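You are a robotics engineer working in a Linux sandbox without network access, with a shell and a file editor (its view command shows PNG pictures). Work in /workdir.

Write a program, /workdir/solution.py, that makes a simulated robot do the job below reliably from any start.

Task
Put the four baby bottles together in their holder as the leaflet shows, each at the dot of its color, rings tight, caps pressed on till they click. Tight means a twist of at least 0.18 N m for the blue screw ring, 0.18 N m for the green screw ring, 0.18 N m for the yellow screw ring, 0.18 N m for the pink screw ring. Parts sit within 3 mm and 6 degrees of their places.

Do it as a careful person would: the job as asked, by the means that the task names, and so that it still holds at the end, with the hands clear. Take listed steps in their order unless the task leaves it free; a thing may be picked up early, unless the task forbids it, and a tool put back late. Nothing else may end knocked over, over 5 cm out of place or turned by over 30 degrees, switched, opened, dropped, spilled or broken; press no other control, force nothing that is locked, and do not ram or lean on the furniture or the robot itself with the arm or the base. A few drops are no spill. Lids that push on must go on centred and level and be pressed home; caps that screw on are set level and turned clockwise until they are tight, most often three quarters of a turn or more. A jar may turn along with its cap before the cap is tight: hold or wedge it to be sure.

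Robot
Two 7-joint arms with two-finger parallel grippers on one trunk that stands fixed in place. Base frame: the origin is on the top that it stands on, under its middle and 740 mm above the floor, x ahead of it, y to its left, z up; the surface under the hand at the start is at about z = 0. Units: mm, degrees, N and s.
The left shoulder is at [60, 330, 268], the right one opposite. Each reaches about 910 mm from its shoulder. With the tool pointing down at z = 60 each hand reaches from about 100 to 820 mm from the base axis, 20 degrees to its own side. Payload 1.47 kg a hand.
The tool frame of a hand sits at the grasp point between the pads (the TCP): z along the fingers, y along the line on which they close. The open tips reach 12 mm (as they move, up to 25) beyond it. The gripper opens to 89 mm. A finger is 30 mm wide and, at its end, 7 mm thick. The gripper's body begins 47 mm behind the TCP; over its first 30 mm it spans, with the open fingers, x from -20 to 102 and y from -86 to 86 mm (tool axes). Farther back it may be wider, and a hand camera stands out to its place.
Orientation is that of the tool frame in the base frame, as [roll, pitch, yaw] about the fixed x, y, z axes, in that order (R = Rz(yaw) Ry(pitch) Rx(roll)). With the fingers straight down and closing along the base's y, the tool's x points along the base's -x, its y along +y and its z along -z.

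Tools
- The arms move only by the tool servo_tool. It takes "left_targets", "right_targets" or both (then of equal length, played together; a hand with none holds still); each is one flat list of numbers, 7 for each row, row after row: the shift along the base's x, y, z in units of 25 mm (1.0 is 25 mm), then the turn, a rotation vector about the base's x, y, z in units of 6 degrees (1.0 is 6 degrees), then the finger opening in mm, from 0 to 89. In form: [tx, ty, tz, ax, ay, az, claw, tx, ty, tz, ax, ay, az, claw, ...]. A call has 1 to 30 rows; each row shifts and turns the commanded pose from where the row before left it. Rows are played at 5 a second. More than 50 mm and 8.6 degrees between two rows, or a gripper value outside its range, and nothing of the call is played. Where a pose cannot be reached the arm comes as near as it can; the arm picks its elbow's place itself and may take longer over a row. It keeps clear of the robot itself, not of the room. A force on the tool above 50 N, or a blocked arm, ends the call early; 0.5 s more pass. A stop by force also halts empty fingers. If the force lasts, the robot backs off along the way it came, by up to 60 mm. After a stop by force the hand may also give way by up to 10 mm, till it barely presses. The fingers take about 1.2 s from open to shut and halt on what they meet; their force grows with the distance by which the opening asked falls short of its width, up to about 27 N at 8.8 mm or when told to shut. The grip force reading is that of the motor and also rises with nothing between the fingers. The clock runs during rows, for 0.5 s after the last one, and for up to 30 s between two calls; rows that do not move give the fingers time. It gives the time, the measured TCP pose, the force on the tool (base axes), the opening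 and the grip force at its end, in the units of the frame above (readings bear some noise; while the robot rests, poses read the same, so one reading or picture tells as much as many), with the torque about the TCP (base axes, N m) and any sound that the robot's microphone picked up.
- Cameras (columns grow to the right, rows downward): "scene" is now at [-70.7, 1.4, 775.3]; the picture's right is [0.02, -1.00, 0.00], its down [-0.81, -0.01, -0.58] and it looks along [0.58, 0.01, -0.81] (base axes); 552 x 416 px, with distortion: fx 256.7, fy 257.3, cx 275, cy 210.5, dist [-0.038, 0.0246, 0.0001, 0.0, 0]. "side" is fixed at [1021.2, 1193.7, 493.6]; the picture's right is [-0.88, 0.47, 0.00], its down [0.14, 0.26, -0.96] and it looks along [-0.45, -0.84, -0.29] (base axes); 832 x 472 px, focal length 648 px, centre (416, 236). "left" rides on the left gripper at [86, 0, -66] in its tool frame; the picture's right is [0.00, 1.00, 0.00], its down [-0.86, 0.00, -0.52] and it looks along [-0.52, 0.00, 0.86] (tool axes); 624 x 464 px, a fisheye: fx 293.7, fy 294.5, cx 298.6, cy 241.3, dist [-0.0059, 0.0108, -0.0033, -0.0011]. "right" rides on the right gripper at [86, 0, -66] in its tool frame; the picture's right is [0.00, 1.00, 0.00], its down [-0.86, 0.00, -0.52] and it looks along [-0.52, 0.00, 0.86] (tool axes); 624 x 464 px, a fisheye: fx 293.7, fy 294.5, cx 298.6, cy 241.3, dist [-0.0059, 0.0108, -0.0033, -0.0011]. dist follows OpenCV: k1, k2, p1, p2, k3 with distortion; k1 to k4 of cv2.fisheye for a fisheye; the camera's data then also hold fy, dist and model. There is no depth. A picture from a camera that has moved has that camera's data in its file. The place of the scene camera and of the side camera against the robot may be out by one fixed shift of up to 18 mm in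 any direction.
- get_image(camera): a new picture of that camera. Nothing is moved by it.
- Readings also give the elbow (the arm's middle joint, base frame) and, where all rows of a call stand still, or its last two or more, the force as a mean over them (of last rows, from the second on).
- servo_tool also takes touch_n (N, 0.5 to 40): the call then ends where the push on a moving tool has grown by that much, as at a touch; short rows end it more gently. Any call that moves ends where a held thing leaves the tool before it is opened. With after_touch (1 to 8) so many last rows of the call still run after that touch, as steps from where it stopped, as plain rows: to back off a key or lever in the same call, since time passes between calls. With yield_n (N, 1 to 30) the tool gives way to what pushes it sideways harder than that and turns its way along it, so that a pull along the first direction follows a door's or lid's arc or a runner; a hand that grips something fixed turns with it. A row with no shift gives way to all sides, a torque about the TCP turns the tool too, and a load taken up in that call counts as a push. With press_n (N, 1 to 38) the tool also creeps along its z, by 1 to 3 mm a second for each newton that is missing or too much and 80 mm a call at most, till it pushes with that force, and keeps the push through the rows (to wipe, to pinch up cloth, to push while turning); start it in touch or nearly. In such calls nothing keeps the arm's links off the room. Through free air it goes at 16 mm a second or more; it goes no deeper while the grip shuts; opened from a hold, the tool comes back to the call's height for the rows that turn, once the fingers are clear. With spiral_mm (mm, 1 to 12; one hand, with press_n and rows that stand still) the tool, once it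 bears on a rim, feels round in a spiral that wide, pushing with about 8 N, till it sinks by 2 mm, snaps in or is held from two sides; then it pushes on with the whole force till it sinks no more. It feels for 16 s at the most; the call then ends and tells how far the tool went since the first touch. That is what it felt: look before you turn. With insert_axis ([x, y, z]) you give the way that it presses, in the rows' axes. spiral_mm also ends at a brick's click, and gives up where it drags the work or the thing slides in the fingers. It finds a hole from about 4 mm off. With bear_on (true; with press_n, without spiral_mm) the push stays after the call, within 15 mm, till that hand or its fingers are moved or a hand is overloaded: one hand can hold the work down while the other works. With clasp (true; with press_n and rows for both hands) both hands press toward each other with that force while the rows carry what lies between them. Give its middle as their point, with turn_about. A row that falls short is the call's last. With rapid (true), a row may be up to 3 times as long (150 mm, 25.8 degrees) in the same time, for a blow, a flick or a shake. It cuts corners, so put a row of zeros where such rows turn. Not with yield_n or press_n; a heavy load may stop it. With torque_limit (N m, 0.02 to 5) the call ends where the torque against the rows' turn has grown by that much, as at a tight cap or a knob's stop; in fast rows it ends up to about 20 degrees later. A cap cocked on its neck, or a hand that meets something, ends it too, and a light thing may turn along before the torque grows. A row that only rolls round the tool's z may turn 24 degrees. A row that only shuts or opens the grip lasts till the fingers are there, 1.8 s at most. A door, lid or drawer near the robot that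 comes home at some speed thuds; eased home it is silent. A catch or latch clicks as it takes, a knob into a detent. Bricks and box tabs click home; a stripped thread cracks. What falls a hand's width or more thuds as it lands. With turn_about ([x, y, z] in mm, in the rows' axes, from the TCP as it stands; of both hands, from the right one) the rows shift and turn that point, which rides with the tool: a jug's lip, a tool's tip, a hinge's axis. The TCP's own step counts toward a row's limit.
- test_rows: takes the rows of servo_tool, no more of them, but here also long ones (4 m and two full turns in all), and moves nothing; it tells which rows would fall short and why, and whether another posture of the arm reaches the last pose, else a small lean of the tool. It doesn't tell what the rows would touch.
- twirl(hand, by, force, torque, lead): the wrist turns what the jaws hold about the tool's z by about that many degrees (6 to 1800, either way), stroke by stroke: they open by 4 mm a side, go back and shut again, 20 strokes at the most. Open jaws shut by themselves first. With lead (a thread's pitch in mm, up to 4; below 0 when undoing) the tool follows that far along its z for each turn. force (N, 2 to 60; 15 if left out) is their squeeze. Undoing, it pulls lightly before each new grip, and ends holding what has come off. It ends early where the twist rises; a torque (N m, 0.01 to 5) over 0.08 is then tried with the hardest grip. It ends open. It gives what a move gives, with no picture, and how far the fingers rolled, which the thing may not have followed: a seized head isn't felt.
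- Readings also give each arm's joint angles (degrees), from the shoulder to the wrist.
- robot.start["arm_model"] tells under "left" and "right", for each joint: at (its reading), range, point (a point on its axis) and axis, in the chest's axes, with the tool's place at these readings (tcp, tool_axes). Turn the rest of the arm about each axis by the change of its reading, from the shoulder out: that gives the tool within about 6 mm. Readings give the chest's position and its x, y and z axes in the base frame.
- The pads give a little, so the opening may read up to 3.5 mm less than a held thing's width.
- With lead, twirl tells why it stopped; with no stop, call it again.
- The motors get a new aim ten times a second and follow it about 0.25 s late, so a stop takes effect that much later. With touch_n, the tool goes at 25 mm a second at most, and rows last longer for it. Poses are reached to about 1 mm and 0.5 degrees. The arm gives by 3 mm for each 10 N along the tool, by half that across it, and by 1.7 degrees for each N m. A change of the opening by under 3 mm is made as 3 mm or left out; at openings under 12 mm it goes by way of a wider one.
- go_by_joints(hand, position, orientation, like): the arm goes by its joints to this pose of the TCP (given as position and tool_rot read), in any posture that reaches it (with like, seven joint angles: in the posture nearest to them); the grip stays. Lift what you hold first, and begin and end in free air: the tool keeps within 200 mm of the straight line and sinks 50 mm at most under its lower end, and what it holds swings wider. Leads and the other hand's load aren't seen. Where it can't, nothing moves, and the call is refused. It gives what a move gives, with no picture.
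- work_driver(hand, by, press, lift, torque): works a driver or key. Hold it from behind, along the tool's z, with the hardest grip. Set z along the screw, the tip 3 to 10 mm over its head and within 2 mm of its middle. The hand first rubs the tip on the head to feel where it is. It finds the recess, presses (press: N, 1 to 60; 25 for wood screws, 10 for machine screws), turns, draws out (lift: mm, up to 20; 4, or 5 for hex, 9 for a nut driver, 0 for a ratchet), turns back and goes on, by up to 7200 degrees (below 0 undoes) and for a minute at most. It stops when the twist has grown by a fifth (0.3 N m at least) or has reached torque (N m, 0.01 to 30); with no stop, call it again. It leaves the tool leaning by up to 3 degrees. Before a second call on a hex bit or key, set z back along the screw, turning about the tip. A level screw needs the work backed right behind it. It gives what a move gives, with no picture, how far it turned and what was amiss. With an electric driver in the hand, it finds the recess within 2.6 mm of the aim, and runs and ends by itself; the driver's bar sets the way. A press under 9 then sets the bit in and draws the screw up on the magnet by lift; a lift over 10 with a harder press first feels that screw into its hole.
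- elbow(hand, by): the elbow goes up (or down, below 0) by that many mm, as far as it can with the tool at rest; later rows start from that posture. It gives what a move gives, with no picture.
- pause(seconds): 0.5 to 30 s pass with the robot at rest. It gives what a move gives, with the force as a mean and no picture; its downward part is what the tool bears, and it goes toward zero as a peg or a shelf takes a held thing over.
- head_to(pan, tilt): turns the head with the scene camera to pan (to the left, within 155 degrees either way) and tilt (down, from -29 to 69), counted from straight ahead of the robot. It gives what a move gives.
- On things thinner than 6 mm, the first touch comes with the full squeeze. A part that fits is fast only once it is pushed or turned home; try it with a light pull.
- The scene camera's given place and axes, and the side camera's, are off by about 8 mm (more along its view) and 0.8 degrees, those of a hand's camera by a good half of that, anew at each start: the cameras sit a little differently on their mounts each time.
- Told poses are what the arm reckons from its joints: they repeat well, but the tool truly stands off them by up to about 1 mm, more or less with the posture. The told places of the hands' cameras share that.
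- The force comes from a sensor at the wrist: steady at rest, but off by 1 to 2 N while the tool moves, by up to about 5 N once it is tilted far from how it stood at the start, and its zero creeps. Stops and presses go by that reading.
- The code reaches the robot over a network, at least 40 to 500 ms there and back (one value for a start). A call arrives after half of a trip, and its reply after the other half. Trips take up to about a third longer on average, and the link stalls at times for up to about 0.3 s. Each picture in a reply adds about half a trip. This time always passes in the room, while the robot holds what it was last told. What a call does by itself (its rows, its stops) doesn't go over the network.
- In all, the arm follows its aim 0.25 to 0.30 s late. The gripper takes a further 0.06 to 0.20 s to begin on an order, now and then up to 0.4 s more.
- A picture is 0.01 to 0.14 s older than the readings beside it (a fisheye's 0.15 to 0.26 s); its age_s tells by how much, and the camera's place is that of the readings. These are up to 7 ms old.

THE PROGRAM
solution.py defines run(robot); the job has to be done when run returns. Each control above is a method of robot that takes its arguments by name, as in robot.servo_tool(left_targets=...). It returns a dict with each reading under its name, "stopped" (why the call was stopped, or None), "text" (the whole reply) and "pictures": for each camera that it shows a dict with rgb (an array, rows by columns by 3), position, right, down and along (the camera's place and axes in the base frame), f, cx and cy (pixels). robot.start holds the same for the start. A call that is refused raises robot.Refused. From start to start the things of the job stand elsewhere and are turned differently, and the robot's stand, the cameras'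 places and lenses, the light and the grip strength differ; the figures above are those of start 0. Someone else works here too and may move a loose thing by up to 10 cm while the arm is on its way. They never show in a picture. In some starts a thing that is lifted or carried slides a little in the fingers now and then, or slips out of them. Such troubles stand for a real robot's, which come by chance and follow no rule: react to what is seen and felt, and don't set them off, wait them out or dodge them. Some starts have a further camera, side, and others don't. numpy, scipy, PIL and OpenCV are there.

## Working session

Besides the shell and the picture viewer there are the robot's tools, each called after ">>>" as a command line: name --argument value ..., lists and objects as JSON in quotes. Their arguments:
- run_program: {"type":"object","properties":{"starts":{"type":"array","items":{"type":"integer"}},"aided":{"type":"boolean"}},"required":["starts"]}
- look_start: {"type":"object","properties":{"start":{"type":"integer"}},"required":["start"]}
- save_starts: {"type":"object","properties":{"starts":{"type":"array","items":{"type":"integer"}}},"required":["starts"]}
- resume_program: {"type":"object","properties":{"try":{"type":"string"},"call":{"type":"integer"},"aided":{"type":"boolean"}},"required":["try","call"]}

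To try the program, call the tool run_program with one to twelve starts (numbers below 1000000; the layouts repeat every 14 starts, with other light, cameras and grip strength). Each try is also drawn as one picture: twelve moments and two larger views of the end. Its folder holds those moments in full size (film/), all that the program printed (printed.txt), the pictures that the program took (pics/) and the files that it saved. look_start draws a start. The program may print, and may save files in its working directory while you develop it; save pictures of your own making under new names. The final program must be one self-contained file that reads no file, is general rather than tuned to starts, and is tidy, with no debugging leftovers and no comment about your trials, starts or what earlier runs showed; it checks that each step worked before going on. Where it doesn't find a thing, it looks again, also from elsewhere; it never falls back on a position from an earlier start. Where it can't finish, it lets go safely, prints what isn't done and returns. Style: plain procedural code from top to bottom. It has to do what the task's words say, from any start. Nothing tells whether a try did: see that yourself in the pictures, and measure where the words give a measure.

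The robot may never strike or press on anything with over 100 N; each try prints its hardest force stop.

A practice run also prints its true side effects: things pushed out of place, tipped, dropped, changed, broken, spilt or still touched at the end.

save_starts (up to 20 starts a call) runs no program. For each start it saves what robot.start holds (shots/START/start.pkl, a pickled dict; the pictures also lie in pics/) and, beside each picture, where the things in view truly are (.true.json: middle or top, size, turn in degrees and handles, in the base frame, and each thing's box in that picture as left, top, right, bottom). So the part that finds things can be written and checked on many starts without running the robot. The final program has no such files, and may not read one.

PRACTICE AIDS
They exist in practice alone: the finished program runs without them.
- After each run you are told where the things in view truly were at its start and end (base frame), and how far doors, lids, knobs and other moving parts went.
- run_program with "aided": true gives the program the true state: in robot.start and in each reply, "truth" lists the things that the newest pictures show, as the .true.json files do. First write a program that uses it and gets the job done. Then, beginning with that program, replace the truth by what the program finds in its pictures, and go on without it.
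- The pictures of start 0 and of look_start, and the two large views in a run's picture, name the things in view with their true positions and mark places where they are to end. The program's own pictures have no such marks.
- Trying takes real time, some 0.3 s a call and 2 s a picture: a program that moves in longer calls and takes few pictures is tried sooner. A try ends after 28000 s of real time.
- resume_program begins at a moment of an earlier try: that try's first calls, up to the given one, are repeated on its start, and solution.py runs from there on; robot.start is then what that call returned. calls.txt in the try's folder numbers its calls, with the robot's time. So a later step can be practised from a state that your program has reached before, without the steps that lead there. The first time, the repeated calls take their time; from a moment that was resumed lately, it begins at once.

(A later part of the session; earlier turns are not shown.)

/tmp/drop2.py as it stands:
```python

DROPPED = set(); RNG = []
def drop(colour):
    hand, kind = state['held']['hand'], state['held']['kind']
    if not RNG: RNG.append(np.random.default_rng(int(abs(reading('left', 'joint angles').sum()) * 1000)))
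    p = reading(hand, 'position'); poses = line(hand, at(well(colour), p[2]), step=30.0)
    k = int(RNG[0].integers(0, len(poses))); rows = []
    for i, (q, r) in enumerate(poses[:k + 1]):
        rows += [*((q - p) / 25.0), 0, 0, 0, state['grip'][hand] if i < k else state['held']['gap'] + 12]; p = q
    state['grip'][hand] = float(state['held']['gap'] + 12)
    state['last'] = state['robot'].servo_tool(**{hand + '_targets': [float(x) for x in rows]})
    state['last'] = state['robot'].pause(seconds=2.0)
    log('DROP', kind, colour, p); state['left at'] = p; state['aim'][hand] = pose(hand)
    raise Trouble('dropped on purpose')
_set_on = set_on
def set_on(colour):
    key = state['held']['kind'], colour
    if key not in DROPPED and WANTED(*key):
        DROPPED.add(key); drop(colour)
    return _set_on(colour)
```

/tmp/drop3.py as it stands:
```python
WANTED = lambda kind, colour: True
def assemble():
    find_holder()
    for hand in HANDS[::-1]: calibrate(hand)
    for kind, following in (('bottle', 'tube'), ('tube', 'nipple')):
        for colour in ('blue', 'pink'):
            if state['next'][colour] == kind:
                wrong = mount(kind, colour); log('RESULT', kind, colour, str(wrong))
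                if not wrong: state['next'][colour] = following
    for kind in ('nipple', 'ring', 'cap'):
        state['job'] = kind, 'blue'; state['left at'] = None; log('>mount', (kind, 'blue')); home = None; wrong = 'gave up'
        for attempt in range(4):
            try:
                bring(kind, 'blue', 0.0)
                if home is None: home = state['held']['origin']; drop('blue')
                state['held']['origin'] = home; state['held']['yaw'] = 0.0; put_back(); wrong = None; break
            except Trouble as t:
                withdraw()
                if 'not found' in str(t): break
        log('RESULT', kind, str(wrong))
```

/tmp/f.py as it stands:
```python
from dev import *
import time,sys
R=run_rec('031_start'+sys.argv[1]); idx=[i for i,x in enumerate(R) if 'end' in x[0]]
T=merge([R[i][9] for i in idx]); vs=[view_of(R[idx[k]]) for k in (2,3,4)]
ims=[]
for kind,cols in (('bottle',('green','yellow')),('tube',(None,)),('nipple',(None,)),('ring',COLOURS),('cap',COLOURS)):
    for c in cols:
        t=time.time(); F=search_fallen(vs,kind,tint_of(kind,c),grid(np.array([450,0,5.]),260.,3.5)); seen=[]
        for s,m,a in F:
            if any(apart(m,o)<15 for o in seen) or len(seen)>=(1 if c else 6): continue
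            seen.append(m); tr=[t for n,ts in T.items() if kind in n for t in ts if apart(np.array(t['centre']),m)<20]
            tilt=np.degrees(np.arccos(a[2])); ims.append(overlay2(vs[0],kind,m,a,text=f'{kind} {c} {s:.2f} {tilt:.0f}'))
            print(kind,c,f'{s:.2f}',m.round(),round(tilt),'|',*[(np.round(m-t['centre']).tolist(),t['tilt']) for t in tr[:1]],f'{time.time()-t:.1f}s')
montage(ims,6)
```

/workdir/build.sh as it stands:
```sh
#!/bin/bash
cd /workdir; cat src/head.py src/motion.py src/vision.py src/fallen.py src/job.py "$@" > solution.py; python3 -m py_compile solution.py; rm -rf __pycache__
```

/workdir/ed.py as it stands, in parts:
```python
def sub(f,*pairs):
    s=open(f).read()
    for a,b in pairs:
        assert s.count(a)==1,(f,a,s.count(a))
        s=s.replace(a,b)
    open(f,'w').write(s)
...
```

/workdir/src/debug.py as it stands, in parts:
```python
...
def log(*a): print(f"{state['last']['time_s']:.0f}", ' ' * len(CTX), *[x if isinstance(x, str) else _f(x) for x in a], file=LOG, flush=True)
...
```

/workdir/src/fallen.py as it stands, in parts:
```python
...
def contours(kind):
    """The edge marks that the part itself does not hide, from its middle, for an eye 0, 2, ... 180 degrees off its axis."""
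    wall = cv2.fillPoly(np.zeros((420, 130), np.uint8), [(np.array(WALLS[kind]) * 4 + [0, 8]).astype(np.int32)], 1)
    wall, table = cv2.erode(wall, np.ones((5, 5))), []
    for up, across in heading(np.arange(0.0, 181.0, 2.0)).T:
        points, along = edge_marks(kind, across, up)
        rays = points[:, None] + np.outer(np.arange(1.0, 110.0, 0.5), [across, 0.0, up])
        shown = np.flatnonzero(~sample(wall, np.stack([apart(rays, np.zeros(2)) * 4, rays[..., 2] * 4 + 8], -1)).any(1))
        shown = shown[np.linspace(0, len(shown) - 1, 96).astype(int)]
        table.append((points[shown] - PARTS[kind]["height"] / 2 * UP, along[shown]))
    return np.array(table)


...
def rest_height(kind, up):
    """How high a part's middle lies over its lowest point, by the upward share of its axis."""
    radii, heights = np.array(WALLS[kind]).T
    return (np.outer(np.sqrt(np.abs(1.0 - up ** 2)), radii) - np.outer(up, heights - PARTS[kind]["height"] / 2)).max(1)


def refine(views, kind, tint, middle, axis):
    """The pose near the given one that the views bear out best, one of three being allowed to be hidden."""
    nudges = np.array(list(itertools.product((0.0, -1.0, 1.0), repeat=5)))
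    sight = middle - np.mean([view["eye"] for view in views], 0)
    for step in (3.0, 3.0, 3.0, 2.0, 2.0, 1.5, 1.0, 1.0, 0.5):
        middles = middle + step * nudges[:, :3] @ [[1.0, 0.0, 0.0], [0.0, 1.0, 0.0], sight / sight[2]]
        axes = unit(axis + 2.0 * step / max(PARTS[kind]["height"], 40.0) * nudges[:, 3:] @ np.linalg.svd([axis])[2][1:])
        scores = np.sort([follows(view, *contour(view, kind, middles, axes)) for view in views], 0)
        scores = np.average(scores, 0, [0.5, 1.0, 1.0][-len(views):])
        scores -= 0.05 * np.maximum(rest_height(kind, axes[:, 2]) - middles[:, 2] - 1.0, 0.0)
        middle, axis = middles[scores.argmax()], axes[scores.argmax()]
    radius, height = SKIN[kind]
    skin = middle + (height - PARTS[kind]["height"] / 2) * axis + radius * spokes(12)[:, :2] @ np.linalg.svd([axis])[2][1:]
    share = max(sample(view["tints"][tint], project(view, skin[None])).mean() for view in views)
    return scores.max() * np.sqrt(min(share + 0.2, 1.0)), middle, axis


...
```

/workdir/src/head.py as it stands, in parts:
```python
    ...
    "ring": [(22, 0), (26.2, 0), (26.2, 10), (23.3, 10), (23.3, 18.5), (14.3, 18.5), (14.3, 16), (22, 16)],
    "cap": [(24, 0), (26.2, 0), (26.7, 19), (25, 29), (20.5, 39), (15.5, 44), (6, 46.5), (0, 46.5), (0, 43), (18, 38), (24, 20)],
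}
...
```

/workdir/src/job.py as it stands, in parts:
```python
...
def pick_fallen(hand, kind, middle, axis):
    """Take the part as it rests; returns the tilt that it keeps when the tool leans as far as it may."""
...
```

View /workdir/v/a.png

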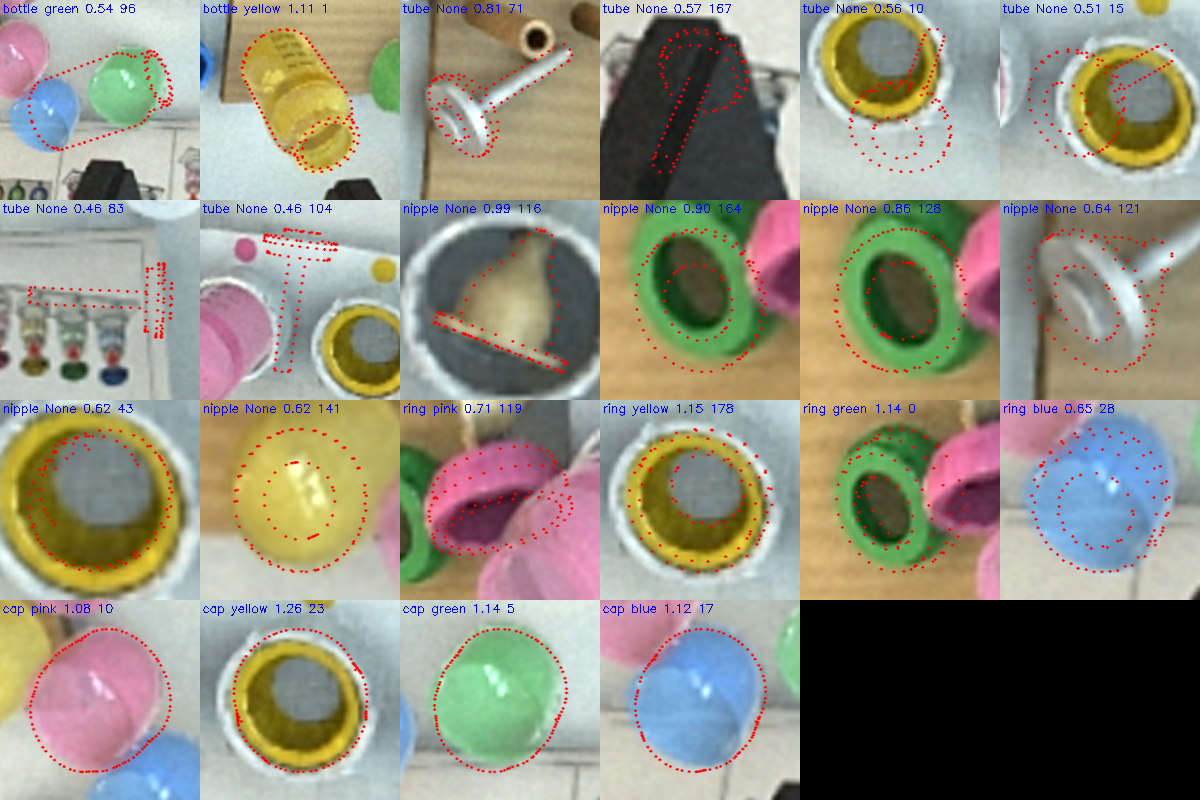

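```bash
cd /workdir; cat > /tmp/e.py <<'E'
from ed import *
sub('src/head.py',('"cap": [(24, 0), (26.2, 0), (26.7, 19), (25, 29), (20.5, 39), (15.5, 44), (6, 46.5), (0, 46.5), (0, 43), (18, 38), (24, 20)],',
'"cap": [(0, 0), (26.2, 0), (26.7, 19), (25, 29), (20.5, 39), (15.5, 44), (6, 46.5), (0, 46.5)],'))
sub('src/fallen.py',
('''    wall, table = cv2.erode(wall, np.ones((5, 5))), []''','''    wall, table = cv2.erode(wall, np.ones((5, 5))) * (kind != "cap"), []'''),
('''    sight = middle - np.mean([view["eye"] for view in views], 0)
''','''    sight, floor = middle - np.mean([view["eye"] for view in views], 0), middle[2] - rest_height(kind, axis[2])
'''),
('''        scores -= 0.05 * np.maximum(rest_height(kind, axes[:, 2]) - middles[:, 2] - 1.0, 0.0)
''','''        lowest = middles[:, 2] - rest_height(kind, axes[:, 2])
        scores -= 0.05 * (np.maximum(-1.0 - lowest, 0.0) + np.maximum(lowest - floor - 7.0, 0.0))
'''))
E
./py /tmp/e.py; ./py /tmp/f.py 162 | grep cap; ./py /tmp/f.py 164 | grep cap; ./build.sh src/debug.py /tmp/drop2.py /tmp/drop3.py
```

```text
cap pink 1.09 [362. 166.  26.] 177 | 2.7s
cap yellow 1.14 [443.  24.  31.] 22 | 2.1s
cap green 1.25 [339.  75.  24.] 180 | 1.9s
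cap blue 1.17 [312. 153.  25.] 179 | ([3.0, -2.0, 2.0], 180) 2.3s
cap pink 0.95 [485. 271.  36.] 31 | 2.6s
cap yellow 1.08 [430.  33.  38.] 31 | 2.5s
cap green 0.87 [421. 225.  34.] 105 | 2.3s
cap blue 1.25 [364.  60.  23.] 177 | ([1.0, 1.0, 0.0], 180) 2.2s
```

>>> run_program --starts '[175,161,162,164,165,166]' --aided true

```text
start 175: the program ran to its end; ended at 2908 s after 1340 calls; force stops 0; side effects: baby bottle blue on the floor; baby cap blue on the floor; baby vent pink on the floor; picture: runs/035_start175/film.png
truly, at the start (base frame, mm): bottle holder middle [411.0, -1.0, 16.0], turned 96.0 degrees; blue baby bottle middle [456.0, -306.0, 60.0], turned 90.0 degrees; vent tube middle [549.0, -413.0, 52.0], turned 90.0 degrees; rubber nipple middle [546.0, 226.0, 28.0], turned 90.0 degrees; green baby bottle middle [373.0, -355.0, 60.0], turned 90.0 degrees; vent tube middle [549.0, -357.0, 52.0], turned 90.0 degrees; rubber nipple middle [546.0, 310.0, 28.0], turned 90.0 degrees; yellow baby bottle middle [372.0, -263.0, 60.0], turned 90.0 degrees; vent tube middle [548.0, -301.0, 52.0], turned 90.0 degrees; rubber nipple middle [546.0, 394.0, 28.0], turned 90.0 degrees; pink baby bottle middle [457.0, -398.0, 60.0], turned 90.0 degrees; vent tube middle [548.0, -245.0, 52.0], turned 90.0 degrees; rubber nipple middle [546.0, 478.0, 28.0], turned 90.0 degrees; blue screw ring middle [462.0, 394.0, 19.0], turned 90.0 degrees; blue bottle cap middle [376.0, 310.0, 33.0], turned 90.0 degrees; green screw ring middle [462.0, 226.0, 19.0], turned 90.0 degrees
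truly, at the end (base frame, mm): 
not done: the pink bottle, from its nipple on
not done: the yellow bottle, from its bottle on
not done: the green bottle, from its bottle on
not done: the blue bottle, from its bottle on

start 161: the program ran to its end; ended at 1683 s after 722 calls; force stops 0; side effects: baby bottle pink on the floor; baby vent pink on the floor; picture: runs/035_start161/film.png
truly, at the start (base frame, mm): bottle holder middle [411.0, -1.0, 16.0], turned 96.0 degrees; blue baby bottle middle [456.0, -306.0, 60.0], turned 90.0 degrees; vent tube middle [549.0, -413.0, 52.0], turned 90.0 degrees; rubber nipple middle [546.0, 226.0, 28.0], turned 90.0 degrees; green baby bottle middle [373.0, -355.0, 60.0], turned 90.0 degrees; vent tube middle [549.0, -357.0, 52.0], turned 90.0 degrees; rubber nipple middle [546.0, 310.0, 28.0], turned 90.0 degrees; yellow baby bottle middle [372.0, -263.0, 60.0], turned 90.0 degrees; vent tube middle [548.0, -301.0, 52.0], turned 90.0 degrees; rubber nipple middle [546.0, 394.0, 28.0], turned 90.0 degrees; pink baby bottle middle [457.0, -398.0, 60.0], turned 90.0 degrees; vent tube middle [548.0, -245.0, 52.0], turned 90.0 degrees; rubber nipple middle [546.0, 478.0, 28.0], turned 90.0 degrees; blue screw ring middle [462.0, 394.0, 19.0], turned 90.0 degrees; blue bottle cap middle [376.0, 310.0, 33.0], turned 90.0 degrees; green screw ring middle [462.0, 226.0, 19.0], turned 90.0 degrees
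truly, at the end (base frame, mm): bottle holder middle [411.0, -1.0, 16.0], turned 96.0 degrees; blue baby bottle middle [417.0, -129.0, 60.0], turned 85.0 degrees; vent tube middle [417.0, -128.0, 79.0], turned 56.0 degrees; rubber nipple middle [546.0, 226.0, 28.0], turned -178.0 degrees; green baby bottle middle [373.0, -355.0, 60.0], turned 91.0 degrees; vent tube middle [549.0, -357.0, 52.0], turned 91.0 degrees; rubber nipple middle [546.0, 310.0, 28.0], turned 90.0 degrees; yellow baby bottle middle [372.0, -263.0, 60.0], turned 91.0 degrees; vent tube middle [548.0, -301.0, 52.0], turned 91.0 degrees; rubber nipple middle [546.0, 394.0, 28.0], turned 90.0 degrees; pink baby bottle middle [938.0, 209.0, -713.0], turned 148.0 degrees; vent tube middle [1170.0, -545.0, -728.0], turned -49.0 degrees; rubber nipple middle [546.0, 478.0, 28.0], turned 90.0 degrees; blue screw ring middle [462.0, 394.0, 19.0], turned 90.0 degrees; blue bottle cap middle [401.0, 40.0, 33.0], turned 96.0 degrees; green screw ring middle [463.0, 226.0, 19.0], turned 90.0 degrees
not done: the pink bottle, from its bottle on
not done: the yellow bottle, from its bottle on
not done: the green bottle, from its bottle on
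not done: the blue bottle, from its nipple on

start 162: the program ran to its end; ended at 1289 s after 478 calls; force stops 0; side effects: none; picture: runs/035_start162/film.png
truly, at the start (base frame, mm): bottle holder middle [438.0, -16.0, 16.0], turned 78.0 degrees; blue baby bottle middle [450.0, -299.0, 60.0], turned 93.0 degrees; vent tube middle [549.0, -401.0, 52.0], turned 93.0 degrees; rubber nipple middle [546.0, 226.0, 28.0], turned 90.0 degrees; green baby bottle middle [369.0, -352.0, 60.0], turned 93.0 degrees; vent tube middle [545.0, -346.0, 52.0], turned 93.0 degrees; rubber nipple middle [546.0, 310.0, 28.0], turned 90.0 degrees; yellow baby bottle middle [364.0, -260.0, 60.0], turned 93.0 degrees; vent tube middle [542.0, -290.0, 52.0], turned 93.0 degrees; rubber nipple middle [546.0, 394.0, 28.0], turned 90.0 degrees; pink baby bottle middle [456.0, -391.0, 60.0], turned 93.0 degrees; vent tube middle [538.0, -234.0, 52.0], turned 93.0 degrees; rubber nipple middle [546.0, 478.0, 28.0], turned 90.0 degrees; blue screw ring middle [462.0, 394.0, 19.0], turned 90.0 degrees; blue bottle cap middle [376.0, 310.0, 33.0], turned 90.0 degrees; green screw ring middle [462.0, 226.0, 19.0], turned 90.0 degrees
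truly, at the end (base frame, mm): bottle holder middle [439.0, -16.0, 16.0], turned 78.0 degrees; blue baby bottle middle [406.0, -139.0, 60.0], turned 87.0 degrees; vent tube middle [549.0, -401.0, 52.0], turned 94.0 degrees; rubber nipple middle [539.0, 215.0, 28.0], turned 58.0 degrees; green baby bottle middle [369.0, -352.0, 60.0], turned 94.0 degrees; vent tube middle [545.0, -345.0, 52.0], turned 94.0 degrees; rubber nipple middle [546.0, 310.0, 28.0], turned 90.0 degrees; yellow baby bottle middle [363.0, -260.0, 60.0], turned 95.0 degrees; vent tube middle [409.0, -243.0, 49.0], turned 69.0 degrees; rubber nipple middle [546.0, 394.0, 28.0], turned 90.0 degrees; pink baby bottle middle [496.0, -231.0, 37.0], turned 24.0 degrees; vent tube middle [406.0, -139.0, 79.0], turned 42.0 degrees; rubber nipple middle [546.0, 478.0, 28.0], turned 90.0 degrees; blue screw ring middle [365.0, 5.0, 9.0], turned -162.0 degrees; blue bottle cap middle [552.0, 26.0, 23.0], turned -57.0 degrees; green screw ring middle [462.0, 226.0, 19.0], turned 90.0 degrees
not done: the pink bottle, from its bottle on
not done: the yellow bottle, from its bottle on
not done: the green bottle, from its bottle on
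not done: the blue bottle, from its nipple on

start 164: the program ran to its end; ended at 968 s after 393 calls; force stops 0; side effects: baby vent pink on the floor; bottles leaflet is still touched; picture: runs/035_start164/film.png
truly, at the start (base frame, mm): bottle holder middle [430.0, -5.0, 16.0], turned 90.0 degrees; blue baby bottle middle [452.0, -305.0, 60.0], turned 89.0 degrees; vent tube middle [543.0, -414.0, 52.0], turned 89.0 degrees; rubber nipple middle [546.0, 226.0, 28.0], turned 90.0 degrees; green baby bottle middle [368.0, -353.0, 60.0], turned 89.0 degrees; vent tube middle [543.0, -358.0, 52.0], turned 89.0 degrees; rubber nipple middle [546.0, 310.0, 28.0], turned 90.0 degrees; yellow baby bottle middle [368.0, -261.0, 60.0], turned 89.0 degrees; vent tube middle [544.0, -302.0, 52.0], turned 89.0 degrees; rubber nipple middle [546.0, 394.0, 28.0], turned 90.0 degrees; pink baby bottle middle [451.0, -397.0, 60.0], turned 89.0 degrees; vent tube middle [545.0, -246.0, 52.0], turned 89.0 degrees; rubber nipple middle [546.0, 478.0, 28.0], turned 90.0 degrees; blue screw ring middle [462.0, 394.0, 19.0], turned 90.0 degrees; blue bottle cap middle [376.0, 310.0, 33.0], turned 90.0 degrees; green screw ring middle [462.0, 226.0, 19.0], turned 90.0 degrees
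truly, at the end (base frame, mm): bottle holder middle [431.0, -5.0, 16.0], turned 90.0 degrees; blue baby bottle middle [424.0, -133.0, 60.0], turned 49.0 degrees; vent tube middle [424.0, -133.0, 79.0], turned 49.0 degrees; rubber nipple middle [540.0, 221.0, 28.0], turned 125.0 degrees; green baby bottle middle [367.0, -353.0, 60.0], turned 89.0 degrees; vent tube middle [543.0, -358.0, 52.0], turned 89.0 degrees; rubber nipple middle [546.0, 310.0, 28.0], turned 90.0 degrees; yellow baby bottle middle [367.0, -257.0, 60.0], turned 91.0 degrees; vent tube middle [423.0, 121.0, 79.0], turned 99.0 degrees; rubber nipple middle [546.0, 394.0, 28.0], turned 90.0 degrees; pink baby bottle middle [423.0, 121.0, 60.0], turned -130.0 degrees; vent tube middle [872.0, 109.0, -728.0], turned 148.0 degrees; rubber nipple middle [546.0, 478.0, 28.0], turned 90.0 degrees; blue screw ring middle [404.0, 336.0, 38.0], turned 116.0 degrees; blue bottle cap middle [375.0, 310.0, 33.0], turned 90.0 degrees; green screw ring middle [464.0, 233.0, 19.0], turned 90.0 degrees
stopped: row 1 steps farther than a row can; nothing moved
not done: the pink bottle, from its nipple on
not done: the yellow bottle, from its bottle on
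not done: the green bottle, from its bottle on
not done: the blue bottle, from its nipple on

start 165: the program ran to its end; ended at 2292 s after 969 calls; force stops 0; side effects: none; picture: runs/035_start165/film.png
truly, at the start (base frame, mm): bottle holder middle [395.0, -101.0, 16.0], turned 85.0 degrees; blue baby bottle middle [457.0, -396.0, 60.0], turned 95.0 degrees; vent tube middle [558.0, -496.0, 52.0], turned 95.0 degrees; rubber nipple middle [546.0, 126.0, 28.0], turned 90.0 degrees; green baby bottle middle [377.0, -451.0, 60.0], turned 95.0 degrees; vent tube middle [553.0, -440.0, 52.0], turned 95.0 degrees; rubber nipple middle [546.0, 210.0, 28.0], turned 90.0 degrees; yellow baby bottle middle [369.0, -360.0, 60.0], turned 95.0 degrees; vent tube middle [548.0, -384.0, 52.0], turned 95.0 degrees; rubber nipple middle [546.0, 294.0, 28.0], turned 90.0 degrees; pink baby bottle middle [465.0, -488.0, 60.0], turned 95.0 degrees; vent tube middle [543.0, -329.0, 52.0], turned 95.0 degrees; rubber nipple middle [546.0, 378.0, 28.0], turned 90.0 degrees; blue screw ring middle [462.0, 294.0, 19.0], turned 90.0 degrees; blue bottle cap middle [376.0, 210.0, 33.0], turned 90.0 degrees; green screw ring middle [462.0, 126.0, 19.0], turned 90.0 degrees
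truly, at the end (base frame, mm): bottle holder middle [395.0, -101.0, 16.0], turned 85.0 degrees; blue baby bottle middle [378.0, -227.0, 60.0], turned -171.0 degrees; vent tube middle [528.0, -142.0, 12.0], turned -120.0 degrees; rubber nipple middle [546.0, 126.0, 28.0], turned 90.0 degrees; green baby bottle middle [377.0, -450.0, 60.0], turned 95.0 degrees; vent tube middle [506.0, -282.0, 17.0], turned 167.0 degrees; rubber nipple middle [469.0, -44.0, 11.0], turned 152.0 degrees; yellow baby bottle middle [369.0, -359.0, 60.0], turned 95.0 degrees; vent tube middle [553.0, -301.0, 12.0], turned 65.0 degrees; rubber nipple middle [546.0, 294.0, 28.0], turned 90.0 degrees; pink baby bottle middle [400.0, 27.0, 60.0], turned 144.0 degrees; vent tube middle [377.0, -227.0, 79.0], turned 50.0 degrees; rubber nipple middle [498.0, -107.0, 23.0], turned 76.0 degrees; blue screw ring middle [508.0, -154.0, 17.0], turned -47.0 degrees; blue bottle cap middle [220.0, -246.0, 23.0], turned -175.0 degrees; green screw ring middle [462.0, 126.0, 19.0], turned 90.0 degrees
solution.py:429: RuntimeWarning: invalid value encountered in divide
  return -(edges * (run.conj() / np.abs(run)) ** 2).real.mean(1)
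not done: the pink bottle, from its tube on
not done: the yellow bottle, from its bottle on
not done: the green bottle, from its bottle on
not done: the blue bottle, from its nipple on

start 166: the program ran to its end; ended at 2515 s after 1074 calls; force stops 0; side effects: none; picture: runs/035_start166/film.png
truly, at the start (base frame, mm): bottle holder middle [367.0, -18.0, 16.0], turned 98.0 degrees; blue baby bottle middle [447.0, -297.0, 60.0], turned 92.0 degrees; vent tube middle [543.0, -401.0, 52.0], turned 92.0 degrees; rubber nipple middle [546.0, 226.0, 28.0], turned 90.0 degrees; green baby bottle middle [365.0, -348.0, 60.0], turned 92.0 degrees; vent tube middle [541.0, -345.0, 52.0], turned 92.0 degrees; rubber nipple middle [546.0, 310.0, 28.0], turned 90.0 degrees; yellow baby bottle middle [361.0, -256.0, 60.0], turned 92.0 degrees; vent tube middle [539.0, -289.0, 52.0], turned 92.0 degrees; rubber nipple middle [546.0, 394.0, 28.0], turned 90.0 degrees; pink baby bottle middle [451.0, -389.0, 60.0], turned 92.0 degrees; vent tube middle [536.0, -233.0, 52.0], turned 92.0 degrees; rubber nipple middle [546.0, 478.0, 28.0], turned 90.0 degrees; blue screw ring middle [462.0, 394.0, 19.0], turned 90.0 degrees; blue bottle cap middle [376.0, 310.0, 33.0], turned 90.0 degrees; green screw ring middle [462.0, 226.0, 19.0], turned 90.0 degrees
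truly, at the end (base frame, mm): bottle holder middle [365.0, -19.0, 16.0], turned 98.0 degrees; blue baby bottle middle [376.0, -145.0, 60.0], turned 52.0 degrees; vent tube middle [376.0, -145.0, 79.0], turned 60.0 degrees; rubber nipple middle [436.0, -59.0, 23.0], turned 117.0 degrees; green baby bottle middle [365.0, -348.0, 60.0], turned 92.0 degrees; vent tube middle [541.0, -345.0, 52.0], turned 92.0 degrees; rubber nipple middle [546.0, 310.0, 28.0], turned 90.0 degrees; yellow baby bottle middle [358.0, -260.0, 60.0], turned 96.0 degrees; vent tube middle [538.0, -289.0, 52.0], turned 92.0 degrees; rubber nipple middle [546.0, 394.0, 28.0], turned 90.0 degrees; pink baby bottle middle [323.0, -204.0, 31.0], turned 87.0 degrees; vent tube middle [495.0, -197.0, 17.0], turned 146.0 degrees; rubber nipple middle [546.0, 478.0, 28.0], turned 90.0 degrees; blue screw ring middle [409.0, 308.0, 19.0], turned -10.0 degrees; blue bottle cap middle [475.0, -68.0, 23.0], turned -27.0 degrees; green screw ring middle [462.0, 226.0, 19.0], turned 90.0 degrees
not done: the pink bottle, from its bottle on
not done: the yellow bottle, from its bottle on
not done: the green bottle, from its bottle on
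not done: the blue bottle, from its nipple on
```

```bash
cd /workdir; cat > rc.sh <<'E'
#!/bin/bash
# recovery story of a run: rc.sh RUN [from] [to] [width]
awk -v a=${2:-0} -v b=${3:-99999} '$1>=a && $1<=b' runs/$1/log.txt | grep -E 'DROP|RESULT|SF 3|PLAN|!trouble|<pick_fallen|\.pick_fallen.*(stopped|reach)|>put_back|<hover|<fasten|<lower|Error|thud' | sed 's/^\([0-9]*\) */\1 /; s/stopped in row [0-9]* ([a-z]* hand): //; s/the force on the tool changed by as much as was asked/TOUCH/; s/\.[0-9]\([],]\)/\1/g; s/ cpu[0-9]*//; s/ Mz [-0-9.]*//; s/the fingers did not get round the fallen/MISS/' | awk '{k=$2 $3 $4 $5; if (k!=p || $2!="!trouble") print; p=k}' | cut -c1-${4:-130}
E
chmod +x rc.sh; ./rc.sh 035_start164; grep -A12 Traceback runs/035_start164/log.txt | tail -12
```

```text
71 <hover [451,-306,10]
85 DROP bottle blue [425,-133,200]
85 !trouble dropped on purpose
86 <fasten False
97 SF 3 bottle 1.12 [425,-109,56] t79 0.76 [423,-126,49] t90 true (([426,-109,58] 78))
97 PLAN [426,-101,58] z [-0,-3,-9] x [0,9,-3] needed 60.00 clear 8.48
119 <pick_fallen 0.00
119 >put_back ()
150 SF 3 bottle 1.18 [536,-7,50] t1 0.42 [520,-24,39] t89 true (([537,-7,50] 0))
160 <hover [536,-7,0]
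179 <lower 0.00
185 <fasten True
185 RESULT bottle blue None
193 <hover [450,-397,10]
207 DROP bottle pink [440,-195,200]
207 !trouble dropped on purpose
210 <fasten False
222 SF 3 bottle 1.42 [442,-263,38] t90 0.93 [442,-261,39] t82 true (([443,-264,37] 90))
222 PLAN [442,-271,38] z [0,5,-8] x [-0,-8,-5] needed 60.00 clear 2.09
249 <pick_fallen 0.02
249 >put_back ()
284 SF 3 bottle 1.16 [537,-3,50] t1 0.45 [519,-19,30] t90 true (([537,-4,50] 0))
293 <hover [537,-4,0]
312 <lower -0.10
317 <fasten True
317 RESULT bottle pink None
327 <hover [544,-246,13]
342 DROP tube blue [445,-151,237]
342 !trouble dropped on purpose
343 <fasten False
354 SF 3 tube 0.61 [426,-137,77] t9 0.53 [471,-177,21] t68 true ()
382 SF 3 tube 0.64 [422,132,74] t18 0.54 [434,46,44] t19 true ()
400 SF 3 tube 0.53 [431,-39,43] t18 0.50 [440,65,29] t96 true ()
426 SF 3 tube 1.44 [538,-414,52] t8 1.43 [542,-360,52] t4 true (([543,-414,52] 0))
436 <hover [543,-414,13]
458 <lower 0.40
480 <fasten True
480 RESULT tube blue None
488 <hover [543,-303,13]
504 DROP tube pink [425,121,237]
504 !trouble dropped on purpose
523 !trouble the tube did not go home
543 <fasten True
543 RESULT tube pink None
558 <hover [545,225,10]
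571 DROP nipple blue [480,33,199]
571 !trouble dropped on purpose
583 SF 3 nipple 1.24 [530,12,12] t114 0.77 [529,3,25] t33 true (([532,12,11] 115))
583 PLAN [530,17,32] z [-1,-5,-8] x [3,7,-5] needed 80.00 clear 4.11
607 <pick_fallen 19.65
607 >put_back ()
641 SF 3 nipple 1.43 [532,-1,18] t4 0.72 [546,3,25] t41 true (([534,-1,18] 0))
656 <hover [534,-1,0]
665 >put_back ()
684 RESULT nipple None
700 <hover [461,393,10]
713 DROP ring blue [443,130,199]
713 !trouble dropped on purpose
724 SF 3 ring 1.22 [501,67,11] t179 1.05 [500,67,20] t18 true ()
724 PLAN [515,67,30] z [-5,0,-8] x [8,0,-5] needed 145.00 clear 2.57
748 <pick_fallen 85.13
748 >put_back ()
779 SF 3 ring 1.19 [535,-51,10] t176 1.12 [537,-49,19] t25 true (([536,-51,9] 180))
786 PLAN [532,-61,28] z [1,4,-8] x [-2,-8,-5] needed 145.00 clear 2.96
810 <pick_fallen 85.31
810 >put_back ()
846 SF 3 ring 1.01 [533,5,26] t89 0.74 [533,5,28] t90 true (([533,6,27] 90))
853 PLAN [533,7,29] z [0,-3,-9] x [0,9,-3] needed 70.00 clear 3.84
876 <pick_fallen 10.13
876 >put_back ()
916 SF 3 ring 1.67 [532,-3,12] t3 1.00 [533,-2,23] t165 true (([532,-4,9] 0))
927 <hover [532,-3,0]
935 >put_back ()
966 RESULT ring None
```

```bash
cd /workdir; for s in 162 166; do echo == $s; ./rc.sh 035_start$s 0 99999 125 | grep -v -E 'on purpose|fasten False|<hover|>put_back|<lower' | head -75; done
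```

```text
== 162
87 DROP bottle blue [405,-138,199]
89 <fasten True
89 RESULT bottle blue None
113 DROP bottle pink [457,-184,200]
129 SF 3 bottle 1.03 [496,-231,36] t89 0.73 [495,-231,30] t93 true (([497,-231,37] 89))
129 PLAN [499,-238,36] z [-1,4,-8] x [3,-8,-4] needed 60.00 clear 2.38
150 !trouble MISS bottle
162 SF 3 bottle 1.02 [496,-230,35] t90 0.71 [495,-231,32] t89 true (([497,-231,37] 89))
162 PLAN [499,-238,35] z [-0,-0,-10] x [3,-9,-0] needed 90.00 clear 5.06
183 !trouble MISS bottle
195 SF 3 bottle 1.03 [496,-231,35] t89 0.70 [496,-231,31] t90 true (([497,-231,37] 89))
195 PLAN [499,-238,35] z [-2,5,-8] x [-3,7,5] needed -55.00 clear 2.32
214 !trouble MISS bottle
230 SF 3 bottle 1.02 [496,-231,35] t90 0.71 [496,-231,31] t90 true (([497,-231,37] 89))
230 PLAN [504,-239,46] z [-4,1,-9] x [2,-9,-2] needed 75.00 clear 2.12
251 !trouble MISS bottle
264 SF 3 bottle 1.02 [496,-231,35] t90 0.71 [496,-231,31] t90 true (([497,-231,37] 89))
264 PLAN [497,-243,46] z [2,3,-9] x [4,-8,-2] needed 75.00 clear 2.12
286 !trouble MISS bottle
298 SF 3 bottle 1.02 [496,-231,35] t90 0.72 [495,-230,31] t90 true (([497,-231,37] 89))
298 PLAN [499,-238,35] z [-0,0,-10] x [-3,9,0] needed -85.00 clear 4.17
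316 !trouble MISS bottle
332 SF 3 bottle 1.01 [496,-230,35] t90 0.73 [496,-231,31] t90 true (([497,-231,37] 89))
332 PLAN [499,-238,35] z [1,-3,-9] x [3,-8,4] needed 115.00 clear 2.11
354 !trouble MISS bottle
366 SF 3 bottle 1.01 [496,-231,34] t90 0.72 [495,-231,31] t90 true (([497,-231,37] 89))
366 PLAN [505,-241,47] z [-4,1,-8] x [-2,9,3] needed -70.00 clear 4.06
384 !trouble MISS bottle
386 RESULT bottle pink MISS bottle
411 DROP tube blue [502,-245,238]
426 SF 3 tube 1.56 [538,-233,52] t2 0.46 [434,-227,32] t116 true (([538,-234,52] 0))
486 <fasten True
486 RESULT tube blue None
514 DROP nipple blue [514,140,200]
526 SF 3 nipple 1.39 [538,161,13] t115 0.80 [533,151,25] t38 true (([538,162,11] 116))
526 PLAN [540,165,34] z [-0,-5,-8] x [0,8,-5] needed 80.00 clear 4.15
553 <pick_fallen 19.78
598 SF 3 nipple 1.52 [542,-32,18] t3 0.82 [551,-20,26] t40 true (([543,-32,18] 0))
618 !trouble the fingers did not close on the nipple
632 SF 3 nipple 1.52 [543,-32,17] t1 0.74 [540,-19,25] t40 true (([543,-33,18] 0))
674 RESULT nipple None
707 DROP ring blue [430,99,200]
720 SF 3 ring 0.75 [374,11,24] t108 0.74 [377,13,26] t16 true (([366,5,9] 0))
741 SF 3 ring 1.66 [366,3,13] t1 1.08 [367,3,25] t169 true (([366,5,9] 0))
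758 !trouble the fingers did not get round the ring
773 SF 3 ring 1.65 [366,3,13] t1 1.09 [366,1,26] t167 true (([366,5,9] 0))
790 !trouble the fingers did not get round the ring
804 SF 3 ring 1.65 [366,3,12] t1 1.07 [366,1,26] t163 true (([366,5,9] 0))
821 !trouble the fingers did not get round the ring
824 RESULT ring gave up
852 DROP cap blue [396,9,205]
873 SF 3 cap 1.41 [339,-35,27] t141 1.08 [371,2,34] t11 true (([339,-34,26] 141))
884 PLAN [338,-33,34] z [-3,1,-9] x [7,-4,-3] needed 120.00 clear 4.60
902 .pick_fallen [342,-34,44] [175,21,-32] F [-0,-0,2] g 64.90 0.10 TOUCH 
908 <pick_fallen 59.98
945 SF 3 cap 1.48 [555,15,23] t177 1.16 [555,19,37] t5 true (([556,16,23] 180))
953 PLAN [555,16,28] z [3,4,-8] x [-5,-6,-5] needed 145.00 clear 2.74
979 <pick_fallen 84.93
1017 SF 3 cap 1.43 [527,-98,23] t177 1.10 [526,-99,37] t4 true (([528,-98,23] 180))
1017 PLAN [527,-97,28] z [-4,2,-8] x [7,-4,-5] needed 145.00 clear 3.20
1045 <pick_fallen 84.91
1081 SF 3 cap 1.51 [553,19,23] t177 1.17 [552,21,37] t6 true (([555,20,23] 180))
1088 PLAN [553,19,28] z [0,5,-8] x [-1,-8,-5] needed 145.00 clear 2.33
1114 <pick_fallen 84.87
1134 !trouble the cap could not be stood up
1153 SF 3 cap 1.42 [524,-97,23] t178 1.10 [523,-100,36] t4 true (([525,-99,23] 180))
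1153 PLAN [524,-98,28] z [-4,-2,-8] x [7,4,-5] needed 145.00 clear 3.05
1180 <pick_fallen 84.91
1214 SF 3 cap 1.51 [551,25,23] t178 1.10 [549,27,37] t4 true (([552,26,23] 180))
1222 PLAN [551,24,31] z [-2,5,-8] x [2,-7,-5] needed 145.00 clear 4.39
1230 .pick_fallen [560,3,220] [178,24,-70] F [0,0,0] g 64.90 0.10  left hand out of reach, approached as far as the arm can: 
1240 .pick_fallen [555,4,127] [177,32,-70] F [0,0,0] g 64.90 0.10  left hand out of reach, approached as far as the arm can: 
1240 !trouble MISS cap
1253 SF 3 cap 1.54 [552,24,24] t177 1.17 [550,27,38] t7 true (([552,26,23] 180))
1253 PLAN [552,24,29] z [-3,3,-8] x [6,-5,-5] needed 145.00 clear 3.18
== 166
86 DROP bottle blue [435,-271,199]
98 SF 3 bottle 1.02 [436,-272,61] t0 0.54 [423,-266,27] t91 true (([437,-273,60] 0))
128 <fasten True
128 RESULT bottle blue None
147 DROP bottle pink [411,-213,200]
161 SF 3 bottle 0.61 [343,-203,35] t79 0.55 [338,-203,34] t104 true ()
180 SF 3 bottle 0.31 [443,293,27] t88 0.29 [461,298,36] t93 true ()
193 SF 3 bottle 0.36 [382,401,60] t15 0.36 [454,326,53] t12 true ()
210 !trouble the right hand did not get to [ 311. -242.  200.]: the arm was blocked (forearm on something outside); the comma
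232 SF 3 bottle 0.35 [465,318,53] t12 0.34 [443,293,29] t89 true ()
260 SF 3 bottle 0.53 [398,392,40] t78 0.48 [374,377,31] t94 true ()
273 !trouble the bottle was not found
286 SF 3 bottle 0.51 [350,-203,36] t81 0.50 [358,-204,35] t87 true ()
305 SF 3 bottle 0.35 [468,322,57] t20 0.34 [447,297,33] t86 true ()
326 !trouble the right hand did not get to [ 327. -227.  200.]: the arm was blocked (forearm on something outside); the comma
360 SF 3 bottle 0.50 [372,381,29] t98 0.42 [379,394,60] t6 true ()
373 !trouble the bottle was not found
386 SF 3 bottle 0.61 [344,-203,36] t80 0.56 [338,-203,35] t98 true ()
405 SF 3 bottle 0.35 [461,294,28] t91 0.34 [448,328,29] t98 true ()
423 !trouble the right hand did not get to [ 300. -216.  200.]: the arm was blocked (forearm on something outside); the comma
467 SF 3 bottle 0.45 [373,378,34] t96 0.41 [374,408,37] t92 true ()
490 SF 3 bottle 0.49 [373,367,26] t89 0.35 [350,398,32] t94 true ()
490 !trouble the bottle was not found
506 SF 3 bottle 0.62 [343,-203,35] t80 0.51 [340,-203,34] t93 true ()
530 !trouble the right hand did not get to [ 299. -216.  200.]: the arm was blocked (forearm on something outside); the comma
548 SF 3 bottle 0.33 [445,291,29] t87 0.31 [461,299,39] t93 true ()
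576 SF 3 bottle 0.50 [372,419,28] t87 0.50 [372,365,28] t92 true ()
588 !trouble the bottle was not found
601 SF 3 bottle 0.59 [348,-203,37] t76 0.52 [341,-203,36] t94 true ()
620 SF 3 bottle 0.35 [461,289,27] t92 0.34 [452,293,26] t91 true ()
637 !trouble the right hand did not get to [ 300. -216.  200.]: the arm was blocked (forearm on something outside); the comma
661 SF 3 bottle 0.45 [374,375,38] t81 0.40 [374,410,38] t94 true ()
674 !trouble the bottle was not found
686 SF 3 bottle 0.57 [350,-203,36] t81 0.51 [340,-203,36] t93 true ()
705 SF 3 bottle 0.34 [461,298,26] t90 0.33 [452,325,26] t90 true ()
723 !trouble the right hand did not get to [ 300. -215.  200.]: the arm was blocked (forearm on something outside); the comma
760 SF 3 bottle 0.53 [372,365,28] t94 0.49 [372,418,28] t94 true ()
782 SF 3 bottle 0.50 [375,367,27] t92 0.43 [376,422,27] t93 true ()
782 !trouble the bottle was not found
798 SF 3 bottle 0.59 [343,-203,36] t80 0.57 [339,-204,34] t102 true ()
816 SF 3 bottle 0.32 [451,294,30] t84 0.31 [462,298,32] t90 true ()
836 !trouble the right hand did not get to [ 323. -230.  200.]: the arm was blocked (forearm on something outside); the comma
871 SF 3 bottle 0.51 [372,419,26] t89 0.47 [373,370,30] t97 true ()
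884 !trouble the bottle was not found
896 SF 3 bottle 0.50 [350,-203,36] t81 0.49 [347,-204,31] t84 true ()
916 SF 3 bottle 0.31 [449,295,32] t83 0.30 [486,297,34] t81 true ()
934 !trouble the right hand did not get to [ 300. -215.  200.]: the arm was blocked (forearm on something outside); the comma
968 SF 3 bottle 0.47 [374,376,31] t100 0.44 [374,414,36] t100 true ()
981 !trouble the bottle was not found
981 RESULT bottle pink the bottle was not found
1005 DROP tube blue [401,-157,237]
1016 SF 3 tube 0.68 [370,-145,76] t10 0.66 [457,-202,21] t81 true ()
1044 SF 3 tube 0.64 [355,32,48] t174 0.60 [373,-49,46] t161 true ()
1067 SF 3 tube 0.66 [359,-58,47] t10 0.60 [359,21,46] t4 true ()
1092 SF 3 tube 1.51 [539,-403,52] t7 1.41 [538,-346,52] t4 true (([543,-401,52] 0))
1141 <fasten True
1141 RESULT tube blue None
1164 DROP nipple blue [425,-39,199]
1180 SF 3 nipple 1.22 [436,-63,26] t55 0.59 [431,-62,28] t8 true (([437,-63,27] 54))
1180 PLAN [433,-61,30] z [-3,1,-9] x [8,-4,-3] needed 35.00 clear 3.18
1200 .pick_fallen [434,-62,33] [178,19,-26] F [1,-0,0] g 49.90 0.00 TOUCH 
1205 !trouble MISS nipple
1216 SF 3 nipple 1.46 [428,-55,24] t23 0.78 [431,-52,17] t158 true (([429,-55,25] 24))
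1216 PLAN [425,-55,29] z [0,-0,-10] x [10,0,0] needed 25.00 clear 4.10
1234 .pick_fallen [425,-55,33] [179,-2,1] F [-0,-0,0] g 49.60 0.10 TOUCH 
1238 !trouble the nipple slipped out
1249 SF 3 nipple 1.40 [430,-55,23] t22 0.79 [421,-44,25] t38 true (([431,-55,24] 22))
1249 PLAN [427,-55,28] z [-0,0,-10] x [-10,0,0] needed -20.00 clear 4.04
1267 .pick_fallen [426,-54,32] [179,-1,179] F [-0,-0,1] g 50.50 0.60 TOUCH 
1273 !trouble MISS nipple
1275 RESULT nipple gave up
1301 DROP ring blue [395,-31,200]
1317 SF 3 ring 1.22 [460,19,17] t16 1.20 [460,19,10] t174 true ()
1325 PLAN [459,18,27] z [0,-0,-10] x [7,6,0] needed -15.00 clear 2.84
1346 <pick_fallen 0.00
```

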